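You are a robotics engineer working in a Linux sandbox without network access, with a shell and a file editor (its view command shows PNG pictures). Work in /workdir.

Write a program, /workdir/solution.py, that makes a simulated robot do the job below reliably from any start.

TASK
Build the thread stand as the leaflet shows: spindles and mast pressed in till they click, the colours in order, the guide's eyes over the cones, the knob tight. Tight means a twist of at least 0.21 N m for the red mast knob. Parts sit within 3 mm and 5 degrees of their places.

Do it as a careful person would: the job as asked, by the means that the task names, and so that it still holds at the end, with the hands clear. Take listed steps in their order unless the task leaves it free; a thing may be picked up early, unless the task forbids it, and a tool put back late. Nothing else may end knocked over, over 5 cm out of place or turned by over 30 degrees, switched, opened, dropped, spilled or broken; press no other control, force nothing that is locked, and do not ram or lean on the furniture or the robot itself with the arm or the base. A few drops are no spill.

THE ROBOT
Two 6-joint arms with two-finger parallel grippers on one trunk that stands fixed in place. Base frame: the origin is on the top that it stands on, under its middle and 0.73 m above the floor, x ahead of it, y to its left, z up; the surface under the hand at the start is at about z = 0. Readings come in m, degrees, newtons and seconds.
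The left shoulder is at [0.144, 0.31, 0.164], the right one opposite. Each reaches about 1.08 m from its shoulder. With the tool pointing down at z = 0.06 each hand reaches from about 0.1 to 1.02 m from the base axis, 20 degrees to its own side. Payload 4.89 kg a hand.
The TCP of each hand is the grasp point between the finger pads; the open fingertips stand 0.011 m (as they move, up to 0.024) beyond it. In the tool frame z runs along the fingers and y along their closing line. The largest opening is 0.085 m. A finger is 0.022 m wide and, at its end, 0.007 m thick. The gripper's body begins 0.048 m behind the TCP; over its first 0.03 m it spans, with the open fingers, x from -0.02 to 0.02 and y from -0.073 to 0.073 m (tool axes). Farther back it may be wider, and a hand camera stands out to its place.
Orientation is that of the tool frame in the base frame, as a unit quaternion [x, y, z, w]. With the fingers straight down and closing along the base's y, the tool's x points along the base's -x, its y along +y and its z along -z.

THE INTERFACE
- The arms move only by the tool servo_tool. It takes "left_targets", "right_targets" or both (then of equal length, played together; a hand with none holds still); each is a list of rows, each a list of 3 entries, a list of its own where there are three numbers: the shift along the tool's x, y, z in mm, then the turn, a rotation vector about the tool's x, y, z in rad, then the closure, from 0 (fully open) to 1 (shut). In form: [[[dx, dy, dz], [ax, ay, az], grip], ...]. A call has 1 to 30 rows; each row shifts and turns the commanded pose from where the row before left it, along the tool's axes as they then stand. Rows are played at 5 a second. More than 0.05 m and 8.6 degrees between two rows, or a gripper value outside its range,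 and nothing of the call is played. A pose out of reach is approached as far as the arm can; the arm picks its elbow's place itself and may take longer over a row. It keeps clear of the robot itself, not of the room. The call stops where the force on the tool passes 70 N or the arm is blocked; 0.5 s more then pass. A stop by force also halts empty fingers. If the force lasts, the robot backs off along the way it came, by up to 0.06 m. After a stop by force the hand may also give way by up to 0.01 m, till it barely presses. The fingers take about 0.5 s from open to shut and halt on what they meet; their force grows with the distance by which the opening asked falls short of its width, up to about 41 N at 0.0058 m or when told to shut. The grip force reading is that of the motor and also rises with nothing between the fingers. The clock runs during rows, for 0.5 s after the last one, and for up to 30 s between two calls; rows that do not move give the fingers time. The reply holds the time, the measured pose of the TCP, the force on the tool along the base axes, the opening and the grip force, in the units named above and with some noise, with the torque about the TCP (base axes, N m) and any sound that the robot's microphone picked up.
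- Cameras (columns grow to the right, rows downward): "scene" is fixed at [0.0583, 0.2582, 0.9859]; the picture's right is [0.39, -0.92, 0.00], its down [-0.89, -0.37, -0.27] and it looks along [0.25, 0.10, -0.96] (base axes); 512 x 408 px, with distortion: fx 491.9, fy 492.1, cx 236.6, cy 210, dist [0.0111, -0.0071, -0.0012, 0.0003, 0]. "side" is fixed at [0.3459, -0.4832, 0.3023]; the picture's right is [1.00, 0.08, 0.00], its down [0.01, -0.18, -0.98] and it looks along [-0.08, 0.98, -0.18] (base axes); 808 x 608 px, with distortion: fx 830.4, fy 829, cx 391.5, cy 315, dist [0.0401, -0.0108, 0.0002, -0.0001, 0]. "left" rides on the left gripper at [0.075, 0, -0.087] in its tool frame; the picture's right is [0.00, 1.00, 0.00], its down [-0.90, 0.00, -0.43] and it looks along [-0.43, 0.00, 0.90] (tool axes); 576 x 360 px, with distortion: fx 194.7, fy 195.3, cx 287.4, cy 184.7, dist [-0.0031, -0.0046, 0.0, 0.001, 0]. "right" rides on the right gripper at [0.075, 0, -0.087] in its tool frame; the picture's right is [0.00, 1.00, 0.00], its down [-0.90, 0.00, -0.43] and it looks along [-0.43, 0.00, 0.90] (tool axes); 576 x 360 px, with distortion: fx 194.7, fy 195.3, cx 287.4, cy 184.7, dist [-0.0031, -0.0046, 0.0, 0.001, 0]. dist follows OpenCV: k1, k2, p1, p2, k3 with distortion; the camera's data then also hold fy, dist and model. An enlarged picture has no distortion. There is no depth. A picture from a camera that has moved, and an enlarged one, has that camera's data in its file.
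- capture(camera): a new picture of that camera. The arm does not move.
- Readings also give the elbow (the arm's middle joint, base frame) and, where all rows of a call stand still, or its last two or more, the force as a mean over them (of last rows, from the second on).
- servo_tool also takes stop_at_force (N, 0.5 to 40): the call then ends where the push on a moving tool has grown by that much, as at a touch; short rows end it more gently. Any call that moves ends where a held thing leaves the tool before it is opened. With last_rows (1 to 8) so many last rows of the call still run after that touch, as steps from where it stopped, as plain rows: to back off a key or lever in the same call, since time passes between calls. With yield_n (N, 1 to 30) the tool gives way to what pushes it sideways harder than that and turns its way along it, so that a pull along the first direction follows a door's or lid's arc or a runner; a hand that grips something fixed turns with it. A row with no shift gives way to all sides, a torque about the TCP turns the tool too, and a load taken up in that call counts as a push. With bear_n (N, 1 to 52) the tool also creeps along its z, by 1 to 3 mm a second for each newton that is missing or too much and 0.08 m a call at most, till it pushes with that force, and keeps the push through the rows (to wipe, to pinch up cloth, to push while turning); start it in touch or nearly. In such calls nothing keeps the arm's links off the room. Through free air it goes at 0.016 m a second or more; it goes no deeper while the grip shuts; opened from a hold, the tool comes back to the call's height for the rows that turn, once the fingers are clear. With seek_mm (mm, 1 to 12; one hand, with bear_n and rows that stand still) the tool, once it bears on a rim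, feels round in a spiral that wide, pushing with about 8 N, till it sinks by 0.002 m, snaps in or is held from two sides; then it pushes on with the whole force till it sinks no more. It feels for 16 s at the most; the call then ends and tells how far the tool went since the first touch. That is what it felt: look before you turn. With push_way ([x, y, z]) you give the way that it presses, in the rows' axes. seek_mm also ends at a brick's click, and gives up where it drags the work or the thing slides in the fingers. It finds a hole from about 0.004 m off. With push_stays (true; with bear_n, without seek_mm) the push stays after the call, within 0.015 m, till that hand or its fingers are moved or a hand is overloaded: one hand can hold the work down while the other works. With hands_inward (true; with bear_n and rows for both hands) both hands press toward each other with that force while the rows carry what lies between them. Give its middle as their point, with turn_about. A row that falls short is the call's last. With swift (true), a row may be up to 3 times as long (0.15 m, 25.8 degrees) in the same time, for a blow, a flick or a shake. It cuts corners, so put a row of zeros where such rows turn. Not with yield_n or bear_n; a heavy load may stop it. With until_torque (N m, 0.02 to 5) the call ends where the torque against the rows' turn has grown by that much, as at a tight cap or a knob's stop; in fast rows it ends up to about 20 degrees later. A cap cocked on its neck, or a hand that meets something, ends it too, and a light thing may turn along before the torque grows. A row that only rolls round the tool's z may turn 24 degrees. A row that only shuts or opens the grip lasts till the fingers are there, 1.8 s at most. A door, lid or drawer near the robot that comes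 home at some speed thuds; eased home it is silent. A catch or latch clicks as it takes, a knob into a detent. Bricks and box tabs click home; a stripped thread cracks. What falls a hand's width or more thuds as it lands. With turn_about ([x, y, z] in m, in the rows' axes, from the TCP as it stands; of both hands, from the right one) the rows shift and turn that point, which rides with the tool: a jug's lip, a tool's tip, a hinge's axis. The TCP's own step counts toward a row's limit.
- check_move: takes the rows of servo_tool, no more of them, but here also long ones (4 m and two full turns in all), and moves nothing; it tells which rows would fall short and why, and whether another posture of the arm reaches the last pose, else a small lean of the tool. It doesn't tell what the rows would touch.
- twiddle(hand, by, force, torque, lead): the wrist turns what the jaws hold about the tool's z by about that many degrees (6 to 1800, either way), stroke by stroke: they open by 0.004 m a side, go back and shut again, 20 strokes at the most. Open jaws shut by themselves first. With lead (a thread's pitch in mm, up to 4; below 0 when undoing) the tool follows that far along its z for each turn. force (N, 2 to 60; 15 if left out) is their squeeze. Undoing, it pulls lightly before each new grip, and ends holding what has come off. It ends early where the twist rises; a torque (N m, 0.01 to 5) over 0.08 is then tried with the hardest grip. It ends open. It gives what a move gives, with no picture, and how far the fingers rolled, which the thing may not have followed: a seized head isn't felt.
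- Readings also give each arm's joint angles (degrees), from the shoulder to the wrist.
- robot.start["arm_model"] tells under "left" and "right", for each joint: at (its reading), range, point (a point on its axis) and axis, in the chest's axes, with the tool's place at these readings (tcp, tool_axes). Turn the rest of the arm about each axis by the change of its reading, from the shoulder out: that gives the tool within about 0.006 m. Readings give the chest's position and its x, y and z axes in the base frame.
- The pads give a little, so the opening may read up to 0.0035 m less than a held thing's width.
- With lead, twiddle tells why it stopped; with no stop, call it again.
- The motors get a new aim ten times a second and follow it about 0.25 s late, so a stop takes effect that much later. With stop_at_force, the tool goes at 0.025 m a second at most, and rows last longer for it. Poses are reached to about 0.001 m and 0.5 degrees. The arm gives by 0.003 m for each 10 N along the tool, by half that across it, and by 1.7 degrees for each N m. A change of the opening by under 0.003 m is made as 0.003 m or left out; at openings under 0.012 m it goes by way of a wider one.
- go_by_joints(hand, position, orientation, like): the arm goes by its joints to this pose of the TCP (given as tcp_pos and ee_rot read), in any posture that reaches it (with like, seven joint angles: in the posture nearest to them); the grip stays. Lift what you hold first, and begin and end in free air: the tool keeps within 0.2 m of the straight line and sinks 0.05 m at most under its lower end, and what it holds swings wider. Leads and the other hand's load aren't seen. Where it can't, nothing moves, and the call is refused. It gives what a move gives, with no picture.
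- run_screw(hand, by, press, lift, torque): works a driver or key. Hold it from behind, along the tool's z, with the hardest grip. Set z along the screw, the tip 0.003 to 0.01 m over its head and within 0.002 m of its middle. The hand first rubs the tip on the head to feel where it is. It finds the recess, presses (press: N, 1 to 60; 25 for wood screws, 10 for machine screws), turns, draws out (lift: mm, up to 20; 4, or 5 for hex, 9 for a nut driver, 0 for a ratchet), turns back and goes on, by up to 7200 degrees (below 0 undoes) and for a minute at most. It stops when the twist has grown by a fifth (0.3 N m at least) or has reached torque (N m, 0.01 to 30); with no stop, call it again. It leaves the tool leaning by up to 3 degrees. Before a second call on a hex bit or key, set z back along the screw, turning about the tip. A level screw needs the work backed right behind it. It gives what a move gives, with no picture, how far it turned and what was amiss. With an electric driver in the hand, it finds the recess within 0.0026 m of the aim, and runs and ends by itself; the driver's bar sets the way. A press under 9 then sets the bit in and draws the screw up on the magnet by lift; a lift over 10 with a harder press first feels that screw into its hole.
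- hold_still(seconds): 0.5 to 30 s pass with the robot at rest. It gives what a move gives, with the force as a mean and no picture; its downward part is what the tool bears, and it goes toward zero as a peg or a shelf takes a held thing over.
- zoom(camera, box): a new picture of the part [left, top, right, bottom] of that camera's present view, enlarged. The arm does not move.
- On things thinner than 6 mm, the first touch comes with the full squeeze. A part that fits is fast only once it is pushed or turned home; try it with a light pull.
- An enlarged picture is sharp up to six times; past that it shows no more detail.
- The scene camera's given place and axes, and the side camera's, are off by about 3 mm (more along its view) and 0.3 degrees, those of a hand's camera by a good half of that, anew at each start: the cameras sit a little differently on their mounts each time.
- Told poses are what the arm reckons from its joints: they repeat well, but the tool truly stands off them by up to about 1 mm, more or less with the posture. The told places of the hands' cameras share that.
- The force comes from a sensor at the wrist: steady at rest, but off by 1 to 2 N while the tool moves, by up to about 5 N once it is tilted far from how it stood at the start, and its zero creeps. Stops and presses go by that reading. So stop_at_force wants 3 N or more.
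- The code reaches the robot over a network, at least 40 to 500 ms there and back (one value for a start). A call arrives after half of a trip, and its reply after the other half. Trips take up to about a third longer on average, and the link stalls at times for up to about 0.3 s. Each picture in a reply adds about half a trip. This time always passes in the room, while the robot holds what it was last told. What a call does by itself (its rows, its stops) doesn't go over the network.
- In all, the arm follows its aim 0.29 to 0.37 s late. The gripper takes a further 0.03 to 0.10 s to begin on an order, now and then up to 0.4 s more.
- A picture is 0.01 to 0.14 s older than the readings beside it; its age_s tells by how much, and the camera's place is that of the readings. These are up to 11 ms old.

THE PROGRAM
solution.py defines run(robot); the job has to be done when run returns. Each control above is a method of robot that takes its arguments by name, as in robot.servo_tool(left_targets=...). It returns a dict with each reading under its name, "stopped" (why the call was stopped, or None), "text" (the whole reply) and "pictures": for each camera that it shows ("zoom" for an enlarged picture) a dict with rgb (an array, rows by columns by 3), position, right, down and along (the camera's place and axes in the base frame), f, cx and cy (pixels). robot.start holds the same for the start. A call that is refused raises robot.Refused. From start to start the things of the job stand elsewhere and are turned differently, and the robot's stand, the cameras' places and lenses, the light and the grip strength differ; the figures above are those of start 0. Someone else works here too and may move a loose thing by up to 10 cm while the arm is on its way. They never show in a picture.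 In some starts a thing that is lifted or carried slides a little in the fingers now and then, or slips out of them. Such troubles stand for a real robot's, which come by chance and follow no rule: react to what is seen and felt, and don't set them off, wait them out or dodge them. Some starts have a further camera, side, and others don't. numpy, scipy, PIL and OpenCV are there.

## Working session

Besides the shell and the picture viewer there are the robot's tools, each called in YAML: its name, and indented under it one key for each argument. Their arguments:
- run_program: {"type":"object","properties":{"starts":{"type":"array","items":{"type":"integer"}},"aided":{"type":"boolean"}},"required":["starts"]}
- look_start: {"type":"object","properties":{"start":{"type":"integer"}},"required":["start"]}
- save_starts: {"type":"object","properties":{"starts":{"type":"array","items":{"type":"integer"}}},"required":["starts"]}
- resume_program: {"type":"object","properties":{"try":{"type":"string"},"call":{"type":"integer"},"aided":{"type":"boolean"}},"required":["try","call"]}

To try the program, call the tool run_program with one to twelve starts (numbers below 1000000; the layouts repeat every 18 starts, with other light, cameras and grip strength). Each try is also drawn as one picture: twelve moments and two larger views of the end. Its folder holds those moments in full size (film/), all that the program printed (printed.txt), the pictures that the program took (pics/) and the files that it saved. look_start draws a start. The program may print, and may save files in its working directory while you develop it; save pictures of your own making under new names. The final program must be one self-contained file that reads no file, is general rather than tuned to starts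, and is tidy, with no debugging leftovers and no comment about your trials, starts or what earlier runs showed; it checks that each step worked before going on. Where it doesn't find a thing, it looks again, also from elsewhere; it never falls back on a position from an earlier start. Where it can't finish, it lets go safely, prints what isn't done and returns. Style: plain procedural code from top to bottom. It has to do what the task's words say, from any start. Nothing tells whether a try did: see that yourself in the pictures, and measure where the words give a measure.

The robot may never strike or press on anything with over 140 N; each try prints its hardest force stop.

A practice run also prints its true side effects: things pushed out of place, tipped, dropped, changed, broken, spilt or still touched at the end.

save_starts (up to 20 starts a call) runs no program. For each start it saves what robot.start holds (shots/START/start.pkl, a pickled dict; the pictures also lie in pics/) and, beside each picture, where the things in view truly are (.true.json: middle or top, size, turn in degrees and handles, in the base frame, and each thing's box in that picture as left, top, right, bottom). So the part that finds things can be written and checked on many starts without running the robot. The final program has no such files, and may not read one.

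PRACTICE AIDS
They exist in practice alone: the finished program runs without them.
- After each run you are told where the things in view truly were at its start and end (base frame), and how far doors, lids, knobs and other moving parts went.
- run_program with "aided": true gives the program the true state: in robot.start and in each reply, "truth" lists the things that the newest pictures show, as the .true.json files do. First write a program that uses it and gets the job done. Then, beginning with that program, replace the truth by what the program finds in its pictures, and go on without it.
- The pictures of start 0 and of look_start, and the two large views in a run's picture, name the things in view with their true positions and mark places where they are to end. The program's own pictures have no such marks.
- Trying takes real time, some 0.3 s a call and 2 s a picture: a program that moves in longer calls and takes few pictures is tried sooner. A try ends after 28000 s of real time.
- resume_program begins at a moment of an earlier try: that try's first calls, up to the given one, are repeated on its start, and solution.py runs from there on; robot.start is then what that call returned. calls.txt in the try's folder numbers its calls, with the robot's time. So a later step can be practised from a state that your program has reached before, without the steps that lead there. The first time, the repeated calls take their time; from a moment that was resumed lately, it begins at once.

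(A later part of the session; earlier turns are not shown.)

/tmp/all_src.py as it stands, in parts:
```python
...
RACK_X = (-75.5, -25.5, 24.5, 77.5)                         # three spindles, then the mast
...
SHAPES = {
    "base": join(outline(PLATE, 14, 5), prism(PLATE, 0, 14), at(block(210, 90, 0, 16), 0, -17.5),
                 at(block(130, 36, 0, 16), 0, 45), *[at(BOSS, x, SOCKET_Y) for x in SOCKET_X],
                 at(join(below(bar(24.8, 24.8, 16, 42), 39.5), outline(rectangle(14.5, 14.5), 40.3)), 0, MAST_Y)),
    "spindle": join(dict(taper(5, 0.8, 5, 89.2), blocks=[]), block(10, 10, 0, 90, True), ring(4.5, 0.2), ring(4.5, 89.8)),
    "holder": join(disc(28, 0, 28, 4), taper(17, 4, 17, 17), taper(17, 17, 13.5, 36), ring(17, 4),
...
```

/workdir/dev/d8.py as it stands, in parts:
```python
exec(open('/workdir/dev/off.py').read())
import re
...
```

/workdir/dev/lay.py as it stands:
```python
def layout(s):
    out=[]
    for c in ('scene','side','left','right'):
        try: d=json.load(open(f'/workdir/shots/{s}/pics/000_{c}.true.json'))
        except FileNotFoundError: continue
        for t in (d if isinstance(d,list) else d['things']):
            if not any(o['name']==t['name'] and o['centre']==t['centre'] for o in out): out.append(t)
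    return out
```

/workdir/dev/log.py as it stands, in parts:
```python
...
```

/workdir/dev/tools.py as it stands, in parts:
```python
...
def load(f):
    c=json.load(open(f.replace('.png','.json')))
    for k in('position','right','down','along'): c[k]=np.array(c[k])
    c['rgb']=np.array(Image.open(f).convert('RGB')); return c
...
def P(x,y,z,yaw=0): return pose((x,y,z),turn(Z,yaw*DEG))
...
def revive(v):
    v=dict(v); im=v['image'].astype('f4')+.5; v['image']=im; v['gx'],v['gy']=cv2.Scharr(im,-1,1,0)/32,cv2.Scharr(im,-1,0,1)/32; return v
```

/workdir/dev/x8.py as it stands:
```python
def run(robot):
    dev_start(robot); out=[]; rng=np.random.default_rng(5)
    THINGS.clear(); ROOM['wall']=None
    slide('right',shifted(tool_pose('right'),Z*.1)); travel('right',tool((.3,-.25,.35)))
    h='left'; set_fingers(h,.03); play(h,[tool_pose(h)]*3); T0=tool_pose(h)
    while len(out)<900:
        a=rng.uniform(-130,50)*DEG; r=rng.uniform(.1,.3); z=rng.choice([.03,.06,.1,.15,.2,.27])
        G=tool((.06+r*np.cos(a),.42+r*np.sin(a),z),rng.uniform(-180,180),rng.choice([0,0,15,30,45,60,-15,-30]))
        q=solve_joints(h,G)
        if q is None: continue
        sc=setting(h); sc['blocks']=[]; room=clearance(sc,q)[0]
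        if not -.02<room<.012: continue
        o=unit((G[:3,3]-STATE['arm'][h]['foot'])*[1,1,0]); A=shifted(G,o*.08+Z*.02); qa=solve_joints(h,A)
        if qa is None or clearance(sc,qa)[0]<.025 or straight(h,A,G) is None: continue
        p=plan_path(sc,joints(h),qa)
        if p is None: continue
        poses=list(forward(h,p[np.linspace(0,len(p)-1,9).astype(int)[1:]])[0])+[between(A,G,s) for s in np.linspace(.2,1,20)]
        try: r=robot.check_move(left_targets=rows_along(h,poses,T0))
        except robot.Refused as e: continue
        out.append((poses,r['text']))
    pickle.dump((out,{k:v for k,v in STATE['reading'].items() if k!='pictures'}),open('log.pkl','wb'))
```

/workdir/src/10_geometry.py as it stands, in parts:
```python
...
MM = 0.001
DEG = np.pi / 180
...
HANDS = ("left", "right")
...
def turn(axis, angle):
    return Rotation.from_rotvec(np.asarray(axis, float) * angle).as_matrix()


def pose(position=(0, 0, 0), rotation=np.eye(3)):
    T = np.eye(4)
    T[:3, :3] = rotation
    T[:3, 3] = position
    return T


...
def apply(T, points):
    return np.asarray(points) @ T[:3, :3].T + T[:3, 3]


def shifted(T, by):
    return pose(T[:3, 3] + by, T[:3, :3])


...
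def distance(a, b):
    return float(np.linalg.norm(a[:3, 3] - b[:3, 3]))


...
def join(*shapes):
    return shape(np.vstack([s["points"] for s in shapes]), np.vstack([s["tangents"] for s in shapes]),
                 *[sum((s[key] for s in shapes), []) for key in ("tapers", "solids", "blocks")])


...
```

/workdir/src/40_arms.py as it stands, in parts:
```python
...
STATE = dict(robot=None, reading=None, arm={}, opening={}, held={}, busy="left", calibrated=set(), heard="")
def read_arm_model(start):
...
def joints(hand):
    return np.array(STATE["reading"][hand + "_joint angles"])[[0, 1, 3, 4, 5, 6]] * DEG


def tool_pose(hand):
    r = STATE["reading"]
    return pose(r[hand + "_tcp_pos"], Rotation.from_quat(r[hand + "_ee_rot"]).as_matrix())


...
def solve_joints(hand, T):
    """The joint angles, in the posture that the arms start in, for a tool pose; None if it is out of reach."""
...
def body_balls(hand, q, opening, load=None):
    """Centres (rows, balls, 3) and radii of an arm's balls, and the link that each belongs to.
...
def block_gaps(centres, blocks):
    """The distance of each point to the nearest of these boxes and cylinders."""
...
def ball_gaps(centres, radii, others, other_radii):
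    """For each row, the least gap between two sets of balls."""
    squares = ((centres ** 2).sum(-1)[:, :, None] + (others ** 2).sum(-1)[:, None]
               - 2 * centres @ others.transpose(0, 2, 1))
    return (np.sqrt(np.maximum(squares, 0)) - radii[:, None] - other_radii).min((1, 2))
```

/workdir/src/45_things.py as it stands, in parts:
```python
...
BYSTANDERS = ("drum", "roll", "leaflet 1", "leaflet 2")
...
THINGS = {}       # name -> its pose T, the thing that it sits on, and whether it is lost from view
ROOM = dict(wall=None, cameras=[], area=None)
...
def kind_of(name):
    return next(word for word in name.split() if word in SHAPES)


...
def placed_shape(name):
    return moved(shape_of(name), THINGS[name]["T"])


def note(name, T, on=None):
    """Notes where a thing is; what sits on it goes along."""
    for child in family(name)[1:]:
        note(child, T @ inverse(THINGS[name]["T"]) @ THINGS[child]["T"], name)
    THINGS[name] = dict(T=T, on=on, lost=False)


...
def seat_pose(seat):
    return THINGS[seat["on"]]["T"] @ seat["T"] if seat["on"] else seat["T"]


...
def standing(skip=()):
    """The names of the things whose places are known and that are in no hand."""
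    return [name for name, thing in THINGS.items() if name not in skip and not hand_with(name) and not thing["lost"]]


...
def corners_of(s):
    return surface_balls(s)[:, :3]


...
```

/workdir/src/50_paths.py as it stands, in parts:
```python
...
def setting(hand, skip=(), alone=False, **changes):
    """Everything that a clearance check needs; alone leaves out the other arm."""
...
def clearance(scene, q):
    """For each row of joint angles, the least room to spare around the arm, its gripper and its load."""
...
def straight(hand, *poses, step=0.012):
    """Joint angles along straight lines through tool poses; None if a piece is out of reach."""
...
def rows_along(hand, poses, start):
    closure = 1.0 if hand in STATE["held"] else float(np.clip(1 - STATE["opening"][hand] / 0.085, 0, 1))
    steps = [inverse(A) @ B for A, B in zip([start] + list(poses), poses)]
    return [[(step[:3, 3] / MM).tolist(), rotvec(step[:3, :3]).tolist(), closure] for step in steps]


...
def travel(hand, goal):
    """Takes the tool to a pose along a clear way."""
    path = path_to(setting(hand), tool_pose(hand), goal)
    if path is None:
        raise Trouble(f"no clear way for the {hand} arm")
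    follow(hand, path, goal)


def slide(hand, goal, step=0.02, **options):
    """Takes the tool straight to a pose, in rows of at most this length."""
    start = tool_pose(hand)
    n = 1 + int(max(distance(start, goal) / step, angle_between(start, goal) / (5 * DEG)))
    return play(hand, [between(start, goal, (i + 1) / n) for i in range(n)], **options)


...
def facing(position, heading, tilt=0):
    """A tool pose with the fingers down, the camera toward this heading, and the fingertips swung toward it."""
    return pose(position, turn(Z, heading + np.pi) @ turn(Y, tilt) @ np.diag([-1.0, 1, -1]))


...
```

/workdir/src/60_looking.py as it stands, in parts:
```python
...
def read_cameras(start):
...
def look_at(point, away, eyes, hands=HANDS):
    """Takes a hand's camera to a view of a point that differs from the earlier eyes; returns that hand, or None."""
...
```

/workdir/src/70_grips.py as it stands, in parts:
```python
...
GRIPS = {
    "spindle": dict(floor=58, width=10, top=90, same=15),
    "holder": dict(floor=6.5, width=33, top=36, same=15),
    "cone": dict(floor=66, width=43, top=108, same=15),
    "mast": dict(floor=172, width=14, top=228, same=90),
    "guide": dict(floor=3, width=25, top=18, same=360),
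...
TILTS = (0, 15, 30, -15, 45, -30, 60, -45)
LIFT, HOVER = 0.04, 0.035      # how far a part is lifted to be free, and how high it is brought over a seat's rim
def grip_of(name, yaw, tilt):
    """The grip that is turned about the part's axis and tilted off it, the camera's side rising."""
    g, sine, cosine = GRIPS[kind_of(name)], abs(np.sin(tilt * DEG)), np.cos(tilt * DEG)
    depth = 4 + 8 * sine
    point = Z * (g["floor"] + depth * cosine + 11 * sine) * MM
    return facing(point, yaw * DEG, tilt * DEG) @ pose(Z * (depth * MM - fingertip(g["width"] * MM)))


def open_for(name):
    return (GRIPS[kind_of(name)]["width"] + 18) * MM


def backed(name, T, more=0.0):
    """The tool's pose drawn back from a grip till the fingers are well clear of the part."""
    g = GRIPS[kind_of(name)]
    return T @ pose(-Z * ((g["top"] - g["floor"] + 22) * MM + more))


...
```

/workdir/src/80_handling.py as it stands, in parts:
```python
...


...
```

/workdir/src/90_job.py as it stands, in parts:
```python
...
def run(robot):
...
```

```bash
        return spun_like(THINGS[name]["T"], planned, 1 if GRIPS[kind_of(name)]["same"] < 90 else 360) @ grip

    STATE["opening"][hand] = open_for(name)
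    travel(hand, ready_pose(hand, name, target()))
    look_around(hand)
    if distance(tool_pose(hand), backed(name, target())) > 0.015:
        confirm(hand, name)
        slide(hand, backed(name, target()))
    confirm(hand, name)
    if distance(THINGS[name]["T"], planned) > 0.007:
        raise Trouble(f"the {name} has moved")
    settle(hand, backed(name, target()))
    if slide(hand, target(), 0.005, stop_at_force=5)["stopped"]:
        settle(hand, backed(name, tool_pose(hand), 0.01))
        raise Trouble(f"the fingers met something on the way to the {name}")
    settle(hand, target())


def pick(hand, name, grip):
    """Takes a part and lifts it free."""
    reach_for(hand, name, grip)
    width = GRIPS[kind_of(name)]["width"] * MM
    STATE["opening"][hand] = set_fingers(hand, 0)[hand + "_width"]
    if abs(STATE["opening"][hand] - width) > 4 * MM:
        set_fingers(hand, open_for(name))
        settle(hand, backed(name, tool_pose(hand)))
        lose(name)
        raise Trouble(f"the fingers did not close on the {name} as they should")
    inside = inverse(tool_pose(hand)) @ THINGS[name]["T"]
    inside[1, 3] -= apply(inside, pinch_point(name))[1]
    STATE["held"][hand] = dict(name=name, grip=inside, width=width)
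    note(name, THINGS[name]["T"])
    slide(hand, shifted(tool_pose(hand), Z * LIFT), 0.01)


def pinch_point(name):
    return Z * (GRIPS[kind_of(name)]["floor"] + 8) * MM


def measure_grip(hand):
    """Finds how the part sits in the fingers: as it did, or slid and swung between the pads."""
    load, tool = STATE["held"][hand], tool_pose(hand)
    name, T = load["name"], tool @ load["grip"]
    view = take_close(hand, corners_of(moved(shape_of(name), T)), 0.02)
    options = dict(axes=tool[:3, :3], pivot=pinch_point(name))
    share, sights, found = best_fit(name, [T], view, (1.5, 0.5, 1, 0.1, 1, 0.1), **options)
    snap("grip", name, view, T, found, share, sights)  #D
    pinch = pose(apply(T, pinch_point(name)), tool[:3, :3])
    guesses = [shifted(pinch @ pose(X * aside * MM, turn(Y, swing * DEG)) @ inverse(pinch) @ T, -Z * down * MM)
               for aside, swing, down in product(range(-9, 10, 3), range(-18, 19, 3), range(-9, 31, 3))]
    guesses = likeliest(shape_of(name), guesses, view, 8)
    slid = best_fit(name, guesses, view, (4, 0.5, 4, 0.1, 4, 0.1), **options)
    snap("slid", name, view, T, slid[2], *slid[:2])  #D
    if slid[0] > max(share + 0.1, 0.6):
        share, sights, found = slid
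    if share > 0.45:
        load["grip"] = inverse(tool) @ found


def likeliest(s, guesses, view, count):
    """The guesses at a shape's pose whose edges fall most nearly on edges of the picture."""
    T = guesses[len(guesses) // 2]
    points, tangents = edges_of(moved(s, T), view["camera"][:3, 3])
    shown = ~hidden(points, view["camera"][:3, 3], moved(s, T)["solids"])
    points, tangents = apply(inverse(T), points[shown]), tangents[shown] @ T[:3, :3]
    slope = ((view["gx"] + 1j * view["gy"]) ** 2).sum(2)
    slope /= np.abs(slope) + 6 * view["grain"] ** 2
    field = cv2.GaussianBlur(np.dstack([slope.real, slope.imag]), (0, 0), 0.8 * MM * view["f"] / distance(T, view["camera"]))

    def score(A):
        pixels, normals, _ = edge_pixels(view, apply(A, points), tangents @ A[:3, :3].T)
        return (sample(field, pixels[:, None])[:, 0] @ [1, 1j] * (normals @ [1, -1j]) ** 2).real.mean()

    return sorted(guesses, key=score, reverse=True)[:count]


# ---------------------------------------------------------------- setting a part into its seat

SEATED = (1.5, 1.5, 1, 1, 1, 2)


def carry_over(hand, seat):
    """Takes the held part to above a seat; returns the seat as spun to suit the arm, or None if there is no way."""
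    load = STATE["held"][hand]
    name, grip, rise = load["name"], inverse(load["grip"]), seat["depth"] + HOVER
    scene, options = setting(hand, alone=True), []
    for extra in range(0, 360, GRIPS[kind_of(name)]["same"]):
        T = seat_pose(seat) @ spin(extra) @ grip
        cost = grip_cost(scene, name, T, rise)
        if cost < np.inf and (name != "knob" or not seat["on"] or lean_of(T) > 174 * DEG):
            options.append((cost + roll_cost(hand, T, joints(hand)), extra, T))
    for _, extra, T in sorted(options, key=lambda option: option[0])[:6]:
        make_way(hand, [T, shifted(T, Z * rise)])
        paths = [path_to(setting(hand), tool_pose(hand), shifted(T, Z * rise)), straight(hand, shifted(T, Z * rise), T)]
        if paths[0] is not None and in_reach(hand, paths):
            follow(hand, paths[0], shifted(T, Z * rise))
            return dict(seat, T=seat["T"] @ spin(extra))
    return None


def tool_over(hand, seat, height):
    """The tool's pose that holds its part at this height over a seat."""
    return shifted(seat_pose(seat), Z * height) @ inverse(STATE["held"][hand]["grip"])


def height_over(hand, seat):
    return (tool_pose(hand) @ STATE["held"][hand]["grip"] - seat_pose(seat))[2, 3]


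def lower(hand, seat, force):
    """Lowers the held part till it meets this force, slowly at the rim and at the bottom."""
    heights = [height_over(hand, seat)]
    while heights[-1] > -3 * MM:
        heights.append(heights[-1] - (2 if min(abs(heights[-1] - seat["depth"]), heights[-1]) < 8 * MM else 5) * MM)
    play(hand, [shifted(tool_pose(hand), Z * (height - heights[0])) for height in heights[1:]] or [tool_pose(hand)],
         stop_at_force=force)
    log("  lowered to", round(height_over(hand, seat) / MM, 1))  #D


def push_down(hand, force, rows, **options):
    play(hand, rows * [tool_pose(hand)], bear_n=force, push_way=(-tool_pose(hand)[2, :3]).tolist(), **options)


def insert(hand, seat):
    """Lines the held part up with a seat by sight and lowers it to the bottom."""
    name = STATE["held"][hand]["name"]
    look_around(hand)
    for height in (HOVER, 5 * MM):
        settle(hand, tool_over(hand, seat, seat["depth"] + height)) if height < HOVER else None
        if seat["on"]:
            confirm(hand, seat["on"])
        measure_grip(hand)
    settle(hand, tool_over(hand, seat, seat["depth"] + 4 * MM))
    lower(hand, seat, 4)
    if seat["on"] and height_over(hand, seat) > 2.5 * MM:
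        if height_over(hand, seat) > seat["depth"] - 4 * MM or name == "guide":
            push_down(hand, 10, 2, seek_mm=4)
        lower(hand, seat, 8)
    if seat["on"] and height_over(hand, seat) > 2.5 * MM:
        settle(hand, shifted(tool_pose(hand), Z * (seat["depth"] + HOVER - height_over(hand, seat))))
        raise Trouble(f"the {name} did not go in")


def let_go(hand, seat):
    """Opens the fingers, draws them back and checks that the part is in its seat."""
    load = STATE["held"].pop(hand)
    name = load["name"]
    note(name, seat_pose(seat), seat["on"])
    set_fingers(hand, open_for(name))
    settle(hand, backed(name, tool_pose(hand), 0.01))
    T = locate(hand, name, seat_pose(seat), SEATED)
    if T is None or distance(T, seat_pose(seat)) > 3.5 * MM:
        lose(name)
        raise Trouble(f"the {name} does not sit where it was put")
    if name == "guide" or not seat["on"]:
        note(name, T, seat["on"])


def move(name, seat):
    """Takes a part, unless a hand has it already, and lowers it into a seat; returns the seat as spun, or None."""
    if not hand_with(name):
        way = choose_way(name, seat)
        if way is None:
            return None
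        if way[0] not in STATE["calibrated"]:
            calibrate_closely(way[0])
        pick(way[0], name, way[1])
        measure_grip(way[0])
    spun = carry_over(hand_with(name), seat)
    if spun:
        insert(hand_with(name), spun)
    return spun


def set_aside(name, then=None):
    """Sets a part down in a free place, from which it can be taken on to the seat then."""
    seats = (seat for seat in free_seats(name)[:12]
             if then is None or next(ways_to_carry(name, seat_pose(seat), then), None))
    spun = next(filter(None, (move(name, seat) for seat in seats)), None)
    if spun is None:
        raise Trouble(f"there is no way to move the {name}")
    let_go(hand_with(name), spun)


def bring(name, seat):
    """Lowers a part into its seat, by way of a free place where one grip does not serve both ends."""
    spun = move(name, seat)
    if spun is None:
        set_aside(name, seat)
        spun = move(name, seat)
    if spun is None:
        raise Trouble(f"there is no way to bring the {name} to its seat")
    return spun
EOF
cat > src/85_fastening.py <<'EOF'


# ---------------------------------------------------------------- pressing home and tightening

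def clicked():
    return any(word in STATE["heard"] for word in ("snap", "click"))


def over_top(name, heading, tilt):
    """The tool's pose in which the shut fingers' lowest edge touches the middle of a part's top."""
    top = apply(THINGS[name]["T"], Z * GRIPS[kind_of(name)]["top"] * MM)
    return facing(top, heading * DEG, tilt * DEG) @ pose((0.01 * np.sign(tilt), 0, -fingertip(0)))


def press_home(name):
    """Presses on a part's top with shut fingers, ever harder, till it clicks."""
    options = []
    for hand in HANDS:
        scene = setting(hand, [name], alone=True, opening=0.0)
        for heading, tilt in product(range(0, 360, 20), (0, 15, 30, -15)):
            T = over_top(name, heading, tilt)
            cost = room_cost(room_along(scene, shifted(T, Z * 0.025), shifted(T, -Z * 0.004)))
            if cost < np.inf:
                cost += abs(tilt) / 15 + 1.5 * (hand != STATE["busy"]) + roll_cost(hand, T, joints(hand))
                options.append((cost, hand, heading, tilt))
    if not options:
        raise Trouble(f"there is no way to press on the {name}")
    _, hand, heading, tilt = min(options)
    make_way(hand, [over_top(name, heading, tilt)])
    if hand not in STATE["calibrated"]:
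        calibrate_closely(hand)
    travel(hand, shifted(over_top(name, heading, tilt), Z * 0.025))
    confirm(hand, "base")
    set_fingers(hand, 0)
    T = over_top(name, heading, tilt)
    settle(hand, shifted(T, Z * 0.006))
    if slide(hand, shifted(T, -Z * 0.004), 0.002, stop_at_force=4)["stopped"]:
        for force in (15, 25, 35, 45, 52):
            if not clicked() and tool_pose(hand)[2, 3] > T[2, 3] - 0.004:
                push_down(hand, force, 6)
    settle(hand, shifted(T, Z * 0.03))
    if not clicked():
        raise Trouble(f"the {name} did not click")


def twist_on(hand):
    """Grips the knob and rolls it slowly on till it resists; returns the torque that it took, and opens."""
    set_fingers(hand, 0)
    rest, T = STATE["reading"][hand + "_wrist_torque"][2], tool_pose(hand)
    reply = play(hand, [T @ spin(1.5 * (i + 1)) for i in range(30)], until_torque=0.3)
    set_fingers(hand, open_for("knob"))
    log("  twist", rest, reply[hand + "_wrist_torque"], reply["stopped"])  #D
    return abs(reply[hand + "_wrist_torque"][2] - rest)


def tighten(seat):
    """Screws the knob down on the guide; seat is where it sits when it is tight."""
    hand = hand_with("knob")
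    if hand:
        note("knob", tool_pose(hand) @ STATE["held"].pop(hand)["grip"], "base")
    else:
        hand, grip, _ = next(ways_to_carry("knob", THINGS["knob"]["T"], seat), (None, None, None))
        if hand is None:
            raise Trouble("there is no way to the knob")
        make_way(hand, [THINGS["knob"]["T"] @ grip])
        reach_for(hand, "knob", grip)
    STATE["opening"][hand], torque = open_for("knob"), 0.0
    for _ in range(6):
        reply = call("twiddle", hand=hand, by=1800, force=15, torque=0.28, lead=1.0)
        if "torque asked" in reply["text"]:
            torque = twist_on(hand)
        if torque > 0.24 or reply[hand + "_width"] < 0.03:
            break
    set_fingers(hand, open_for("knob"))
    settle(hand, backed("knob", tool_pose(hand), 0.01))
    note("guide", THINGS["base"]["T"] @ pose(np.array([0, MAST_Y, 216]) * MM), "base")
    note("knob", seat_pose(seat), "base")
    if locate(hand, "knob", seat_pose(seat), SEATED) is None:
        lose("knob")
        raise Trouble("the knob is not down on the guide")
    if torque <= 0.24:
        raise Trouble("the knob is not tight")
EOF
cat > src/90_job.py <<'EOF'


# ---------------------------------------------------------------- the job

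def list_steps():
    """The leaflet's steps as (parts that may be used, seat); the sockets far from the left arm are filled first."""
    def socket(i):
        return apply(THINGS["base"]["T"], np.array([SOCKET_X[i], SOCKET_Y, 0]) * MM)

    order = sorted(range(3), key=lambda i: -np.linalg.norm(socket(i) - STATE["arm"]["left"]["foot"]))
    return ([(SPINDLES, make_seat("base", (SOCKET_X[i], SOCKET_Y, 16), 34)) for i in order]
            + [(HOLDERS, make_seat("base", (SOCKET_X[i], SOCKET_Y, 34), 106)) for i in order]
            + [((CONES[i],), make_seat("base", (SOCKET_X[i], SOCKET_Y, 38), 106)) for i in order]
            + [(("mast",), make_seat("base", (0, MAST_Y, 16), 42)),
               (("guide",), make_seat("base", (0, MAST_Y, 216), 244)),
               (("knob",), make_seat("base", (0, MAST_Y, 240), 244))])


def next_part(names, seat):
    """Of like parts, the one that is in the seat or in a hand already, else the free one that is easiest to bring."""
    free = [name for name in names if THINGS[name]["on"] != "base"]
    begun = [name for name in names if hand_with(name) or name == sitter(seat)]
    if begun or len(free) < 2:
        return (begun + free + list(names))[0]
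    free.sort(key=lambda name: -distance(THINGS[name]["T"], pose(STATE["arm"]["left"]["foot"])))
    return next((name for name in free if next(ways_to_carry(name, THINGS[name]["T"], seat), None)), free[0])


def do_step(names, seat):
    find_lost({name: [seat] for name in names})
    name = next_part(names, seat)
    log("== step", name)  #D
    if THINGS[name]["on"] != "base":
        STATE["heard"] = ""
        spun = bring(name, seat)
        hand = hand_with(name)
        if kind_of(name) in ("spindle", "mast") and not clicked():
            slide(hand, shifted(tool_pose(hand), -Z * 0.007), 0.0015, stop_at_force=15)
        if name != "knob":
            let_go(hand, spun)
    if kind_of(name) in ("spindle", "mast") and not clicked():
        press_home(name)
    if name == "knob":
        tighten(make_seat("base", (0, MAST_Y, 234)))


def persist(work, *arguments, attempts=7):
    """Does a piece of work, beginning it anew after a trouble; tells whether it got done."""
    for _ in range(attempts):
        try:
            work(*arguments)
            return True
        except (Trouble, STATE["robot"].Refused) as trouble:
            print(trouble)
            log("!! trouble", trouble)  #D
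    return False


def withdraw():
    """Sets down what a hand still holds and raises both hands clear."""
    for hand in list(STATE["held"]):
        persist(set_aside, STATE["held"][hand]["name"], attempts=1)
    for hand in HANDS:
        path = way_out(setting(hand), joints(hand), 0.07)[1]
        if len(path) > 1:
            follow(hand, path, forward(hand, path[-1])[0][0])


def run(robot):
    dev_begin(robot)  #D
    STATE.update(robot=robot, reading=robot.start, opening={hand: 0.085 for hand in HANDS})
    read_arm_model(robot.start)
    read_cameras(robot.start)
    if not persist(survey, robot.start, attempts=1):
        return print("Not done: the parts were not all found, so nothing is built.")
    steps = list_steps()
    while steps and persist(do_step, *steps[0]):
        steps.pop(0)
    persist(withdraw, attempts=2)
    print("Not done: " + ", ".join(kind_of(names[0]) for names, _ in steps) if steps else "The thread stand is built.")
EOF
cat > dev/log.py <<'EOF'


# ---- dev logging
import pickle, time
DEV = dict(n=0, truth={}, snaps=[], t0=time.time())
def show(T): return f"({T[0,3]*1e3:.1f},{T[1,3]*1e3:.1f},{T[2,3]*1e3:.1f}) y{yaw_of(T)/DEG:.1f} l{lean_of(T)/DEG:.1f}"
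def log(*a):
    with open('log.txt', 'a') as f: print(*a, file=f)
def log_truth(truth):
    if isinstance(truth, dict): truth = sum([v if isinstance(v, list) else v['things'] for v in truth.values()], [])
    for t in truth or []:
        seen = DEV['truth'].setdefault(t['name'], [])
        key = np.r_[t['centre'], t.get('tilt', 0) * 5e-4]
        if not any(np.abs(key - k).max() < 0.0025 for k in seen):
            seen.append(key)
            if DEV['n'] > 16: log('      TRUE', t['name'], t['centre'], t['yaw'], t.get('tilt'))
def log_call(control, arguments, reply):
    DEV['n'] += 1
    log_truth(reply.get('truth'))
    if control in ('capture', 'zoom'): return
    if control == 'check_move':
        if 'fall short' in reply['text']: log('    check_move:', reply['text'][:300].replace('\n', ' '))
        return
    h = arguments.get('hand') or next((k.split('_')[0] for k in arguments if k.endswith('_targets')), 'left')
    extra = [l[:110] for l in reply['text'].split('\n') if not l.startswith(('t:', 'left_', 'right_', 'chest', 'left joints', 'right joints', 'truth'))]
    extra = [l.split(';')[0].replace('the force on the tool changed by as much as was asked', 'FORCE') for l in extra]
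    opts = {k: v for k, v in arguments.items() if not k.endswith('_targets') and k not in ('push_way', 'hand')}
    log(f"    #{DEV['n']} t{reply['t']:.0f} {h[0]} n{len(arguments.get(h + '_targets', []))}", opts or '', np.round(np.array(reply[h + '_tcp_pos']) * 1e3, 1).tolist(),
        'F', reply[h + '_ft_force'], f"w{reply[h + '_width'] * 1e3:.1f}", extra or '')
def snap(what, name, view, T0, T, share, sights):
    d = twist_between(T0, T) / np.repeat([MM, DEG], 3)
    log(f"  {what} #{DEV['n']} {name} a{share:.2f} s{sights:.2f} {show(T)} d{np.round(d, 1).tolist()}")
    slim = {k: v for k, v in view.items() if k not in ('gx', 'gy', 'image', 'mask')}
    slim['mask'] = cv2.imencode('.png', view['mask'])[1]
    with open('snaps.pkl', 'ab') as f:
        pickle.dump(dict(n=DEV['n'], what=what, name=name, view=slim, T0=T0, T=T, things={k: dict(v) for k, v in THINGS.items()}, room=dict(ROOM), mounts=dict(MOUNTS),
                         held={k: dict(v) for k, v in STATE['held'].items()}, opening=dict(STATE['opening']), arm=STATE['arm'],
                         reading={k: v for k, v in STATE['reading'].items() if k not in ('pictures', 'truth')}), f)
def dev_begin(robot):
    log_truth(robot.start.get('truth'))
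EOF
cat > build.sh <<'EOF'
#!/bin/bash
# build.sh dev [extra] -> with logging;  build.sh final -> clean
cd /workdir
if [ "$1" = final ]; then cat src/*.py | grep -v '#D$' > solution.py; else cat src/*.py dev/log.py $2 > solution.py; fi
python -m py_compile solution.py && python -m pyflakes solution.py 2>/dev/null; wc -l solution.py
EOF
chmod +x build.sh; ./build.sh dev; ls runs/010_start30 runs/010_start30/pics | head -30; head -5 runs/010_start30/calls.txt
```

```text
1880 solution.py
runs/010_start30:
calls.txt
film
film.png
log.pkl
pics
printed.txt
solution.py

runs/010_start30/pics:
000_left.json
000_left.png
000_right.json
000_right.png
000_scene.json
000_scene.png
000_side.json
000_side.png
004_zoom.json
004_zoom.png
006_zoom.json
006_zoom.png
009_zoom.json
009_zoom.png
011_zoom.json
011_zoom.png
020_zoom.json
020_zoom.png
021_zoom.json
021_zoom.png
1 3.3 s servo_tool
2 7.8 s servo_tool
3 7.9 s zoom
4 11.6 s servo_tool
5 11.7 s zoom
```

```bash
cd /workdir
cat > dev/off.py <<'EOF'
exec(open('/workdir/dev/tools.py').read()); exec(open('/workdir/dev/lay.py').read())
KIND={'thread stand base':'base','black cone holder':'holder','steel spindle':'spindle','square mast':'mast','white thread guide':'guide','red mast knob':'knob','spindle block':'rack','pink thread cone':'cone','cream thread cone':'cone','teal thread cone':'cone'}
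def log(*a): pass
def snap(*a): pass
def log_call(*a): pass
def dev_begin(*a): pass
def truth_things(truth):
    out={};n={}
    for t in truth:
        k=KIND.get(t['name']);c=t['centre']
        if not k: continue
        T=P(c[0],c[1],c[2]-t['size'][2]/2,t['yaw'])
        if k=='guide': T=T@pose((0,.0295,0))
        if k in('rack',): T=T@P(0,0,0,90)
        name=t['name'].split()[0]+' cone' if k=='cone' else k
        if k in('holder','spindle'):
            if any(distance(T,o['T'])<.004 for nn,o in out.items() if k in nn): continue
            n[k]=n.get(k,0)+1; name=f'{k} {n[k]}'
        out[name]=dict(T=T,on='rack' if k in('spindle','mast') else None,lost=False)
    return out
def setup(s):
    st=pickle.load(open(f'/workdir/shots/{s}/start.pkl','rb')); THINGS.clear(); ROOM['cameras'].clear(); STATE['held'].clear(); STATE['calibrated'].clear()
    STATE.update(reading=dict(st),busy='left'); read_arm_model(st); read_cameras(st)
    for h in HANDS: STATE['opening'][h]=.085
    tru=layout(s); THINGS.update(truth_things(tru))
    if 'rack' not in THINGS: note('rack2',THINGS['mast']['T']@P(0,0,-.01,90)@P(-RACK_X[3]*MM,0,0)); THINGS['rack']=THINGS.pop('rack2')
    drum=[t for t in tru if t['name']=='red drum'][0]['centre']; ROOM['wall']=drum[1]+.75-.003
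    L=[t for t in tru if 'leaflet' in t['name']]
    note('leaflet 1',(P(*L[0]['centre'][:2],0,L[0]['yaw']) if L else P(.62,drum[1]+.4,0,-90))@P(0,-.0965,0))
    note('leaflet 2',P(.5,drum[1]-.2,0,-90)); note('drum',P(*drum[:2],0)); note('roll',P(drum[0]-.135,drum[1],0))
    return st
DATA={s%18:f for f in glob.glob('/workdir/runs/01[23]_start*/log.pkl') for s in [int(f.split('start')[1].split('/')[0])]}
def survey_views(l,names=HANDS):
    return [revive(v) for v in pickle.load(open(DATA[l],'rb')) if v['name'] in names]
EOF
cat > dev/fake.py <<'EOF'
exec(open('/workdir/dev/off.py').read())
OUT=[]
class Fake:
    class Refused(Exception): pass
    def __init__(s,st): s.start=st; s.r=dict(st); s.t=0
    def reply(s,**k): s.r=dict(s.r,t=s.t,stopped=None,text=''); return dict(s.r,**k)
    def servo_tool(s,**k):
        h='left' if 'left_targets' in k else 'right'; T=tool_pose(h); rows=k[h+'_targets']; assert 1<=len(rows)<=30
        for d,a,g in rows:
            assert np.linalg.norm(d)<=50 and np.linalg.norm(a)<=8.6*DEG,(d,a)
            T=T@pose(np.array(d)*MM,turn(a,1))
        s.t+=.7+.2*len(rows); q=solve_joints(h,T)
        if q is None: OUT.append('NOIK'); q=joints(h)
        w=.085*(1-g)
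        if g==1:
            near=[n for n in THINGS if kind_of(n) in GRIPS and np.linalg.norm(apply(THINGS[n]['T'],pinch_point(n))-apply(T,Z*.015))<.02]
            w=STATE['held'][h]['width'] if h in STATE['held'] else GRIPS[kind_of(near[-1])]['width']*MM if near else 0
        s.r=dict(s.r); s.r.update({h+'_tcp_pos':T[:3,3].tolist(),h+'_ee_rot':Rotation.from_matrix(T[:3,:3]).as_quat().tolist(),h+'_joint angles':(np.insert(q,2,0)/DEG).tolist(),h+'_width':w})
        if 'bear_n' in k: return s.reply(text='heard: snap')
        if k.get('stop_at_force') and g==1 and h not in STATE['held']: return s.reply(stopped='force')
        if 'until_torque' in k: return s.reply(**{h+'_wrist_torque':[0,0,.3]})
        return s.reply()
    def check_move(s,**k): assert len(next(iter(k.values())))<=30; return dict(text='')
    def twiddle(s,**k): s.t+=160; return s.reply(text='torque asked')
def locate(hand,name,T,*a,**k): return T
def look_around(h): pass
def measure_grip(h): pass
def calibrate_closely(hand):
    eyes=[]
    while len(eyes)<3 and look_at(THINGS["base"]["T"][:3,3],0.18,eyes,[hand]): pass
    if len(eyes)<3: OUT.append(f'cal{len(eyes)}')
    STATE['calibrated'].add(hand)
def survey(st):
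    for h in HANDS: slide(h,shifted(tool_pose(h),Z*max(.34-tool_pose(h)[2,3],0)))
    ROOM["area"]=cv2.convexHull(np.vstack([corners_of(placed_shape(n)) for n in standing(BYSTANDERS)])[:,:2].astype(np.float32))
    TWEAK()
def TWEAK(): pass
def log(*a):
    if a[0]=='== step': OUT.append('|'+a[1][:2])
    if a[0]=='  way': OUT.append(a[2][0].upper()+a[3][5:]+('' if all(a[4]) else 'x'))
    if a[0]=='!! trouble': OUT.append('!')
_print=print
def print(*a): OUT.append('<'+str(a[0])+'>') if 'is built' not in str(a[0]) and '<'+str(a[0])+'>' not in OUT else None
if sys.argv[0].endswith('fake.py'):
  for l in map(int,sys.argv[1:]):
    st=setup(l); ROOM['cameras'].clear(); OUT.clear(); t0=time.time(); r=Fake(st); run(r)
    _print(l,' '.join(OUT).replace(' |','|'),f'sim {r.t:.0f} cpu {time.time()-t0:.0f}',flush=True)
EOF
export OMP_NUM_THREADS=1 OPENBLAS_NUM_THREADS=1; (timeout 550 python dev/fake.py 0 1 2 3 4 5 6 7 8 > /tmp/f1.txt 2>&1 &  timeout 550 python dev/fake.py 9 10 11 12 13 14 15 16 17 > /tmp/f2.txt 2>&1; wait); cat /tmp/f1.txt /tmp/f2.txt | cut -c1-330
```

```text
0 |sp L15 <the spindle 3 did not click> !|sp !|sp !|sp !|sp !|sp !|sp ! <Not done: spindle, spindle, spindle, holder, holder, holder, cone, cone, cone, mast, guide, knob> sim 84 cpu 4
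1 |sp L15|sp L15|sp L15 <the spindle 1 did not click> !|sp !|sp !|sp !|sp !|sp !|sp ! <Not done: spindle, holder, holder, holder, cone, cone, cone, mast, guide, knob> sim 141 cpu 7
2 |sp R15 <the spindle 3 did not click> !|sp !|sp !|sp !|sp !|sp !|sp ! <Not done: spindle, spindle, spindle, holder, holder, holder, cone, cone, cone, mast, guide, knob> sim 90 cpu 5
3 |sp L15 <the spindle 3 did not click> !|sp !|sp !|sp !|sp !|sp !|sp ! <Not done: spindle, spindle, spindle, holder, holder, holder, cone, cone, cone, mast, guide, knob> sim 87 cpu 4
4 |sp L15 <the spindle 3 did not click> !|sp !|sp !|sp !|sp !|sp !|sp ! <Not done: spindle, spindle, spindle, holder, holder, holder, cone, cone, cone, mast, guide, knob> sim 82 cpu 4
5 |sp L15 <the spindle 3 did not click> !|sp !|sp !|sp !|sp !|sp !|sp ! <Not done: spindle, spindle, spindle, holder, holder, holder, cone, cone, cone, mast, guide, knob> sim 87 cpu 4
6 |sp L15 <the spindle 3 did not click> !|sp !|sp !|sp !|sp !|sp !|sp ! <Not done: spindle, spindle, spindle, holder, holder, holder, cone, cone, cone, mast, guide, knob> sim 81 cpu 4
7 |sp L15 <the spindle 3 did not click> !|sp !|sp !|sp !|sp !|sp !|sp ! <Not done: spindle, spindle, spindle, holder, holder, holder, cone, cone, cone, mast, guide, knob> sim 88 cpu 4
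8 |sp L15 <the spindle 3 did not click> !|sp !|sp !|sp !|sp !|sp !|sp ! <Not done: spindle, spindle, spindle, holder, holder, holder, cone, cone, cone, mast, guide, knob> sim 88 cpu 4
9 |sp L15 <the spindle 3 did not click> !|sp !|sp !|sp !|sp !|sp !|sp ! <Not done: spindle, spindle, spindle, holder, holder, holder, cone, cone, cone, mast, guide, knob> sim 85 cpu 5
10 |sp L15 <the spindle 3 did not click> !|sp !|sp !|sp !|sp !|sp !|sp ! <Not done: spindle, spindle, spindle, holder, holder, holder, cone, cone, cone, mast, guide, knob> sim 83 cpu 4
11 |sp L15 <the spindle 3 did not click> !|sp !|sp !|sp !|sp !|sp !|sp ! <Not done: spindle, spindle, spindle, holder, holder, holder, cone, cone, cone, mast, guide, knob> sim 84 cpu 4
12 |sp L15 <the spindle 3 did not click> !|sp !|sp !|sp !|sp !|sp !|sp ! <Not done: spindle, spindle, spindle, holder, holder, holder, cone, cone, cone, mast, guide, knob> sim 84 cpu 5
13 |sp L0 <the spindle 3 did not click> !|sp !|sp !|sp !|sp !|sp !|sp ! <Not done: spindle, spindle, spindle, holder, holder, holder, cone, cone, cone, mast, guide, knob> sim 82 cpu 5
14 |sp L15 <the spindle 3 did not click> !|sp !|sp !|sp !|sp !|sp !|sp ! <Not done: spindle, spindle, spindle, holder, holder, holder, cone, cone, cone, mast, guide, knob> sim 80 cpu 4
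15 |sp L15 <the spindle 3 did not click> !|sp|sp R0 <the spindle 2 did not click> !|sp !|sp !|sp !|sp !|sp !|sp ! <Not done: spindle, spindle, holder, holder, holder, cone, cone, cone, mast, guide, knob> sim 141 cpu 7
16 |sp L15|sp L15|sp R0 <the spindle 1 did not click> !|sp !|sp !|sp !|sp !|sp !|sp ! <Not done: spindle, holder, holder, holder, cone, cone, cone, mast, guide, knob> sim 166 cpu 7
17 |sp L15 <the spindle 3 did not click> !|sp !|sp !|sp !|sp !|sp !|sp ! <Not done: spindle, spindle, spindle, holder, holder, holder, cone, cone, cone, mast, guide, knob> sim 90 cpu 4
```

```bash
cd /workdir && python - <<'EOF'
s=open('dev/fake.py').read()
s=s.replace("        s.t+=.7+.2*len(rows); q=solve_joints(h,T)","        if k.get('stop_at_force') and g==1 and h not in STATE['held']: T=shifted(T,Z*.004)\n        s.t+=.7+.2*len(rows); q=solve_joints(h,T)")
open('dev/fake.py','w').write(s)
EOF
cat > fk.sh <<'EOF'
#!/bin/bash
export OMP_NUM_THREADS=1 OPENBLAS_NUM_THREADS=1; cd /workdir
(timeout 560 python dev/fake.py 0 1 2 3 4 5 6 7 8 > /tmp/f1.txt 2>&1 &  timeout 560 python dev/fake.py 9 10 11 12 13 14 15 16 17 > /tmp/f2.txt 2>&1; wait); cat /tmp/f1.txt /tmp/f2.txt | cut -c1-${1:-300}
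EOF
chmod +x fk.sh; ./fk.sh
```

```text
0 |sp L15|sp L15|sp L30|ho R0|ho R0|ho R0|te R0|cr R0|pi R0|ma R30|gu R0|kn <there is no way to move the knob> !|kn !|kn !|kn !|kn !|kn !|kn ! <Not done: knob> sim 333 cpu 62
1 |sp L15|sp L15|sp L15|ho L30|ho L30|ho L30|te R0|cr R0|pi R0|ma R15|gu R0|kn R15 R0 sim 527 cpu 20
2 |sp R15|sp R0|sp R15|ho R0|ho R0|ho R15|te R0|cr R0|pi R0|ma R15|gu R0|kn R30 R0 sim 511 cpu 19
3 |sp L15|sp L0|sp L0|ho L0|ho L0|ho L0|pi L0|te L15|cr L0|ma L0|gu L0|kn L15 R0 sim 535 cpu 19
4 |sp L15|sp L0|sp L0|ho L0|ho L0|ho L30|te L15|cr L0|pi L0|ma L15|gu L15|kn R15 R0 sim 524 cpu 18
5 |sp L15|sp L0|sp L15|ho L0|ho L0|ho L15|pi L0|cr L0|te L15|ma L15|gu L0|kn L15 R0 sim 552 cpu 19
6 |sp L15|sp L0|sp L15|ho L0|ho L30|ho L30|pi L0|cr L0|te L15|ma L30|gu L0|kn R30 R0 sim 548 cpu 21
7 |sp L15|sp L0|sp L15|ho L30|ho L0|ho L30|te R15|cr R0|pi R0|ma R30|gu R0|kn R15 R0 sim 552 cpu 23
8 |sp L15|sp L0|sp L15|ho L0|ho L30|ho R15|te R0|cr R0|pi R15|ma L0|gu L0|kn L0 sim 532 cpu 17
9 |sp L15|sp L0|sp L15|ho L30|ho L30|ho L30|te L15|cr L15|pi L0|ma L30|gu R15|kn R15 R0 sim 548 cpu 19
10 |sp L15|sp L0|sp L15|ho L0|ho L0|ho L15|te L0|cr L0|pi L15|ma L15|gu L0|kn R15 R0 sim 536 cpu 22
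11 |sp L15|sp L0|sp L15|ho L0|ho L30|ho L30|te L0|cr L0|pi L0|ma L0|gu L15|kn L30 R0 sim 529 cpu 21
12 |sp L15|sp L15|sp L30|ho L0|ho L0|ho L15|te L15|cr L0|pi L0|ma L0|gu L15|kn L0 sim 485 cpu 17
13 |sp L0|sp L15|sp L30|ho R0|ho R0|ho R0|te R0|cr R0|pi R0|ma R30|gu R0|kn R15 R0 sim 546 cpu 22
14 |sp L15|sp L15|sp L30|ho L30|ho L15|ho L30|te L0|cr L15|pi L30|ma L15|gu L0|kn L0 sim 479 cpu 16
15 |sp L15|sp R0|sp R0|ho R0|ho R0|ho R0|pi R0|cr <there is no way to move the cream cone> !|cr !|cr !|cr !|cr !|cr !|cr ! <Not done: cone, cone, mast, guide, knob> sim 225 cpu 97
16 |sp L15|sp L15|sp R0|ho R0|ho R0|ho R30|te R15|cr R0|pi R0|ma R15|gu R0|kn R0 sim 519 cpu 20
17 |sp L15|sp L0|sp L15|ho L0|ho L0|ho L30|te L0|cr L0|pi L0|ma L0|gu L15|kn L30 R0 sim 539 cpu 20
```

```bash
cd /workdir && cat > dev/why.py <<'EOF'
exec(open('/workdir/dev/fake.py').read())
def parts(scene,q):
    centres, radii, link = body_balls(scene["hand"], q, scene["opening"], scene["load"])
    heights, hand = centres[..., 2] - radii, link >= 7
    wide = radii + np.select([link == 8, link == 7], [0.002, 0.026], 0.014)
    g=(block_gaps(centres, scene["blocks"]) - radii); b=(block_gaps(centres[:, link >= 2], SHAPES["robot"]["blocks"]) - wide[link >= 2])
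    r={f'things/{link[g.min(0).argmin()]}':g.min(),'table':(heights * np.where(radii < 0.007, 4, 1)).min(),f'body/{link[link>=2][b.min(0).argmin()]}':b.min(),
       'upper':ball_gaps(centres[:, link >= 5], wide[link >= 5], centres[:, link <= 1], radii[link <= 1]).min(),'fore':ball_gaps(centres[:, hand], wide[hand], centres[:, link == 3], radii[link == 3]).min()}
    k=min(r,key=r.get); return r[k],k
def table(name,T,rise):
    for h in HANDS:
        sc=setting(h,[name],alone=True,opening=open_for(name),load=None); o=[]
        for tilt in TILTS:
            best=(-9,'ik')
            for yaw in ((90,270) if name=='guide' else range(0,360,GRIPS[kind_of(name)]['same'])):
                A=T@grip_of(name,yaw,tilt); p=straight(h,backed(name,A),A,shifted(A,Z*rise),step=.025)
                if p is not None: best=max(best,parts(sc,p))
            o.append(f'{tilt}:{best[0]*1e3:.0f} {best[1]}')
        _print('  ',h,' | '.join(o))
_bring=bring
def bring(name,seat):
    if name==WHO:
        _print('pick',show(THINGS[name]['T'])); table(name,THINGS[name]['T'],LIFT); _print('put',show(seat_pose(seat))); table(name,seat_pose(seat),seat['depth']+HOVER); raise SystemExit
    return _bring(name,seat)
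if sys.argv[0].endswith('why.py'):
    WHO=sys.argv[2]; st=setup(int(sys.argv[1])); ROOM['cameras'].clear(); run(Fake(st))
EOF
export OMP_NUM_THREADS=1; python dev/why.py 15 'cream cone'; python dev/why.py 0 knob;  python dev/why.py 4 knob; python dev/why.py 1 knob
```

```text
pick (113.0,-6.0,0.0) yaw -56.0 lean 0.0
   left 0:-9 body/7 | 15:-2 body/7 | 30:-2 body/7 | -15:-2 body/7 | 45:-2 body/7 | -30:-2 body/7 | 60:-2 body/7 | -45:-2 body/7
   right 0:-9 body/7 | 15:-2 body/7 | 30:-2 body/7 | -15:-2 body/7 | 45:-2 body/7 | -30:-2 body/7 | 60:-2 body/7 | -45:-2 body/7
put (150.0,219.9,38.0) yaw 148.0 lean 0.0
   left 0:-72 things/2 | 15:0 things/7 | 30:6 things/7 | -15:0 things/7 | 45:10 things/7 | -30:6 things/7 | 60:-7 things/7 | -45:-2 things/7
   right 0:27 things/7 | 15:28 things/7 | 30:22 things/7 | -15:28 things/7 | 45:17 fore | -30:22 things/7 | 60:-3 fore | -45:19 body/5
pick (291.0,634.0,0.0) yaw -128.0 lean 0.0
   left 0:-35 things/1 | 15:-23 things/0 | 30:-46 things/6 | -15:-23 things/0 | 45:-34 things/1 | -30:-46 things/6 | 60:-25 things/1 | -45:-34 things/1
   right 0:-9000 ik | 15:-9000 ik | 30:-9000 ik | -15:-9000 ik | 45:-9000 ik | -30:-9000 ik | 60:-9000 ik | -45:-9000 ik
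put (258.9,369.9,240.0) yaw -16.0 lean 0.0
   left 0:-13 things/0 | 15:19 things/7 | 30:19 things/7 | -15:19 things/7 | 45:18 things/7 | -30:19 things/7 | 60:18 things/7 | -45:18 things/7
   right 0:18 things/7 | 15:19 things/7 | 30:19 things/7 | -15:19 things/7 | 45:18 things/7 | -30:19 things/7 | 60:17 things/7 | -45:18 things/7
pick (203.0,294.0,0.0) yaw -3.0 lean 0.0
   left 0:-9000 ik | 15:-16 things/7 | 30:-20 things/7 | -15:-20 things/7 | 45:-4 fore | -30:-20 things/7 | 60:-15 fore | -45:7 things/7
   right 0:2 things/7 | 15:1 body/7 | 30:11 things/7 | -15:10 things/7 | 45:-1 body/7 | -30:11 things/7 | 60:-18 things/7 | -45:-1 body/7
put (344.4,254.0,240.0) yaw -90.0 lean 0.0
   left 0:18 things/7 | 15:19 things/7 | 30:19 things/7 | -15:19 things/7 | 45:18 things/7 | -30:19 things/7 | 60:18 things/7 | -45:18 things/7
   right 0:18 things/7 | 15:19 things/7 | 30:19 things/7 | -15:19 things/7 | 45:18 things/7 | -30:19 things/7 | 60:18 things/7 | -45:18 things/7
pick (343.0,444.0,0.0) yaw -12.0 lean 0.0
   left 0:-13 things/4 | 15:16 things/4 | 30:6 things/7 | -15:16 things/4 | 45:-3 things/7 | -30:6 things/7 | 60:-18 things/7 | -45:-3 things/7
   right 0:-9000 ik | 15:15 things/5 | 30:4 things/7 | -15:15 things/5 | 45:-3 things/7 | -30:4 things/7 | 60:-18 things/5 | -45:-3 things/7
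put (287.4,200.0,240.0) yaw -90.0 lean 0.0
   left 0:12 things/2 | 15:19 things/7 | 30:19 things/7 | -15:19 things/7 | 45:18 things/7 | -30:19 things/7 | 60:18 things/7 | -45:18 things/7
   right 0:18 things/7 | 15:19 things/7 | 30:19 things/7 | -15:19 things/7 | 45:18 things/7 | -30:19 things/7 | 60:18 things/7 | -45:18 things/7
```

```bash
cd /workdir && cat > dev/x9.py <<'EOF'
def run(robot):
    STATE.update(robot=robot, reading=robot.start, opening={hand: 0.085 for hand in HANDS})
    read_arm_model(robot.start); read_cameras(robot.start); ROOM['wall']=.6
    travel('right',facing((.3,-.2,.3),0)); 
    for x in (.113,.105,.098):
      for floor in (66,80):
        GRIPS['cone']['floor']=floor; o=[]
        T0=pose((x,-.006,0))
        for h in HANDS:
            sc=setting(h,alone=True,opening=open_for('pink cone'))
            for tilt,yaw in ((0,0),(15,180),(30,180),(-15,0),(15,150)):
                A=T0@grip_of('pink cone',yaw,tilt); q=solve_joints(h,A)
                if q is None: o.append('ik'); continue
                rows=rows_along(h,[shifted(backed('pink cone',A),Z*.12+X*.05),backed('pink cone',A),A],tool_pose(h))
                for r in rows: r[2]=.28
                t=robot.check_move(**{h+'_targets':rows})['text']
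                o.append(f"{h[0]}{tilt}:{clearance(sc,q)[0]*1e3:.0f}{'N' if 'fall short' in t else 'Y'}")
                if 'fall short' in t: last=t
        print(x,floor,' '.join(o))
    print(last[:500])
EOF
./build.sh dev dev/x9.py
```

```text
1900 solution.py
```

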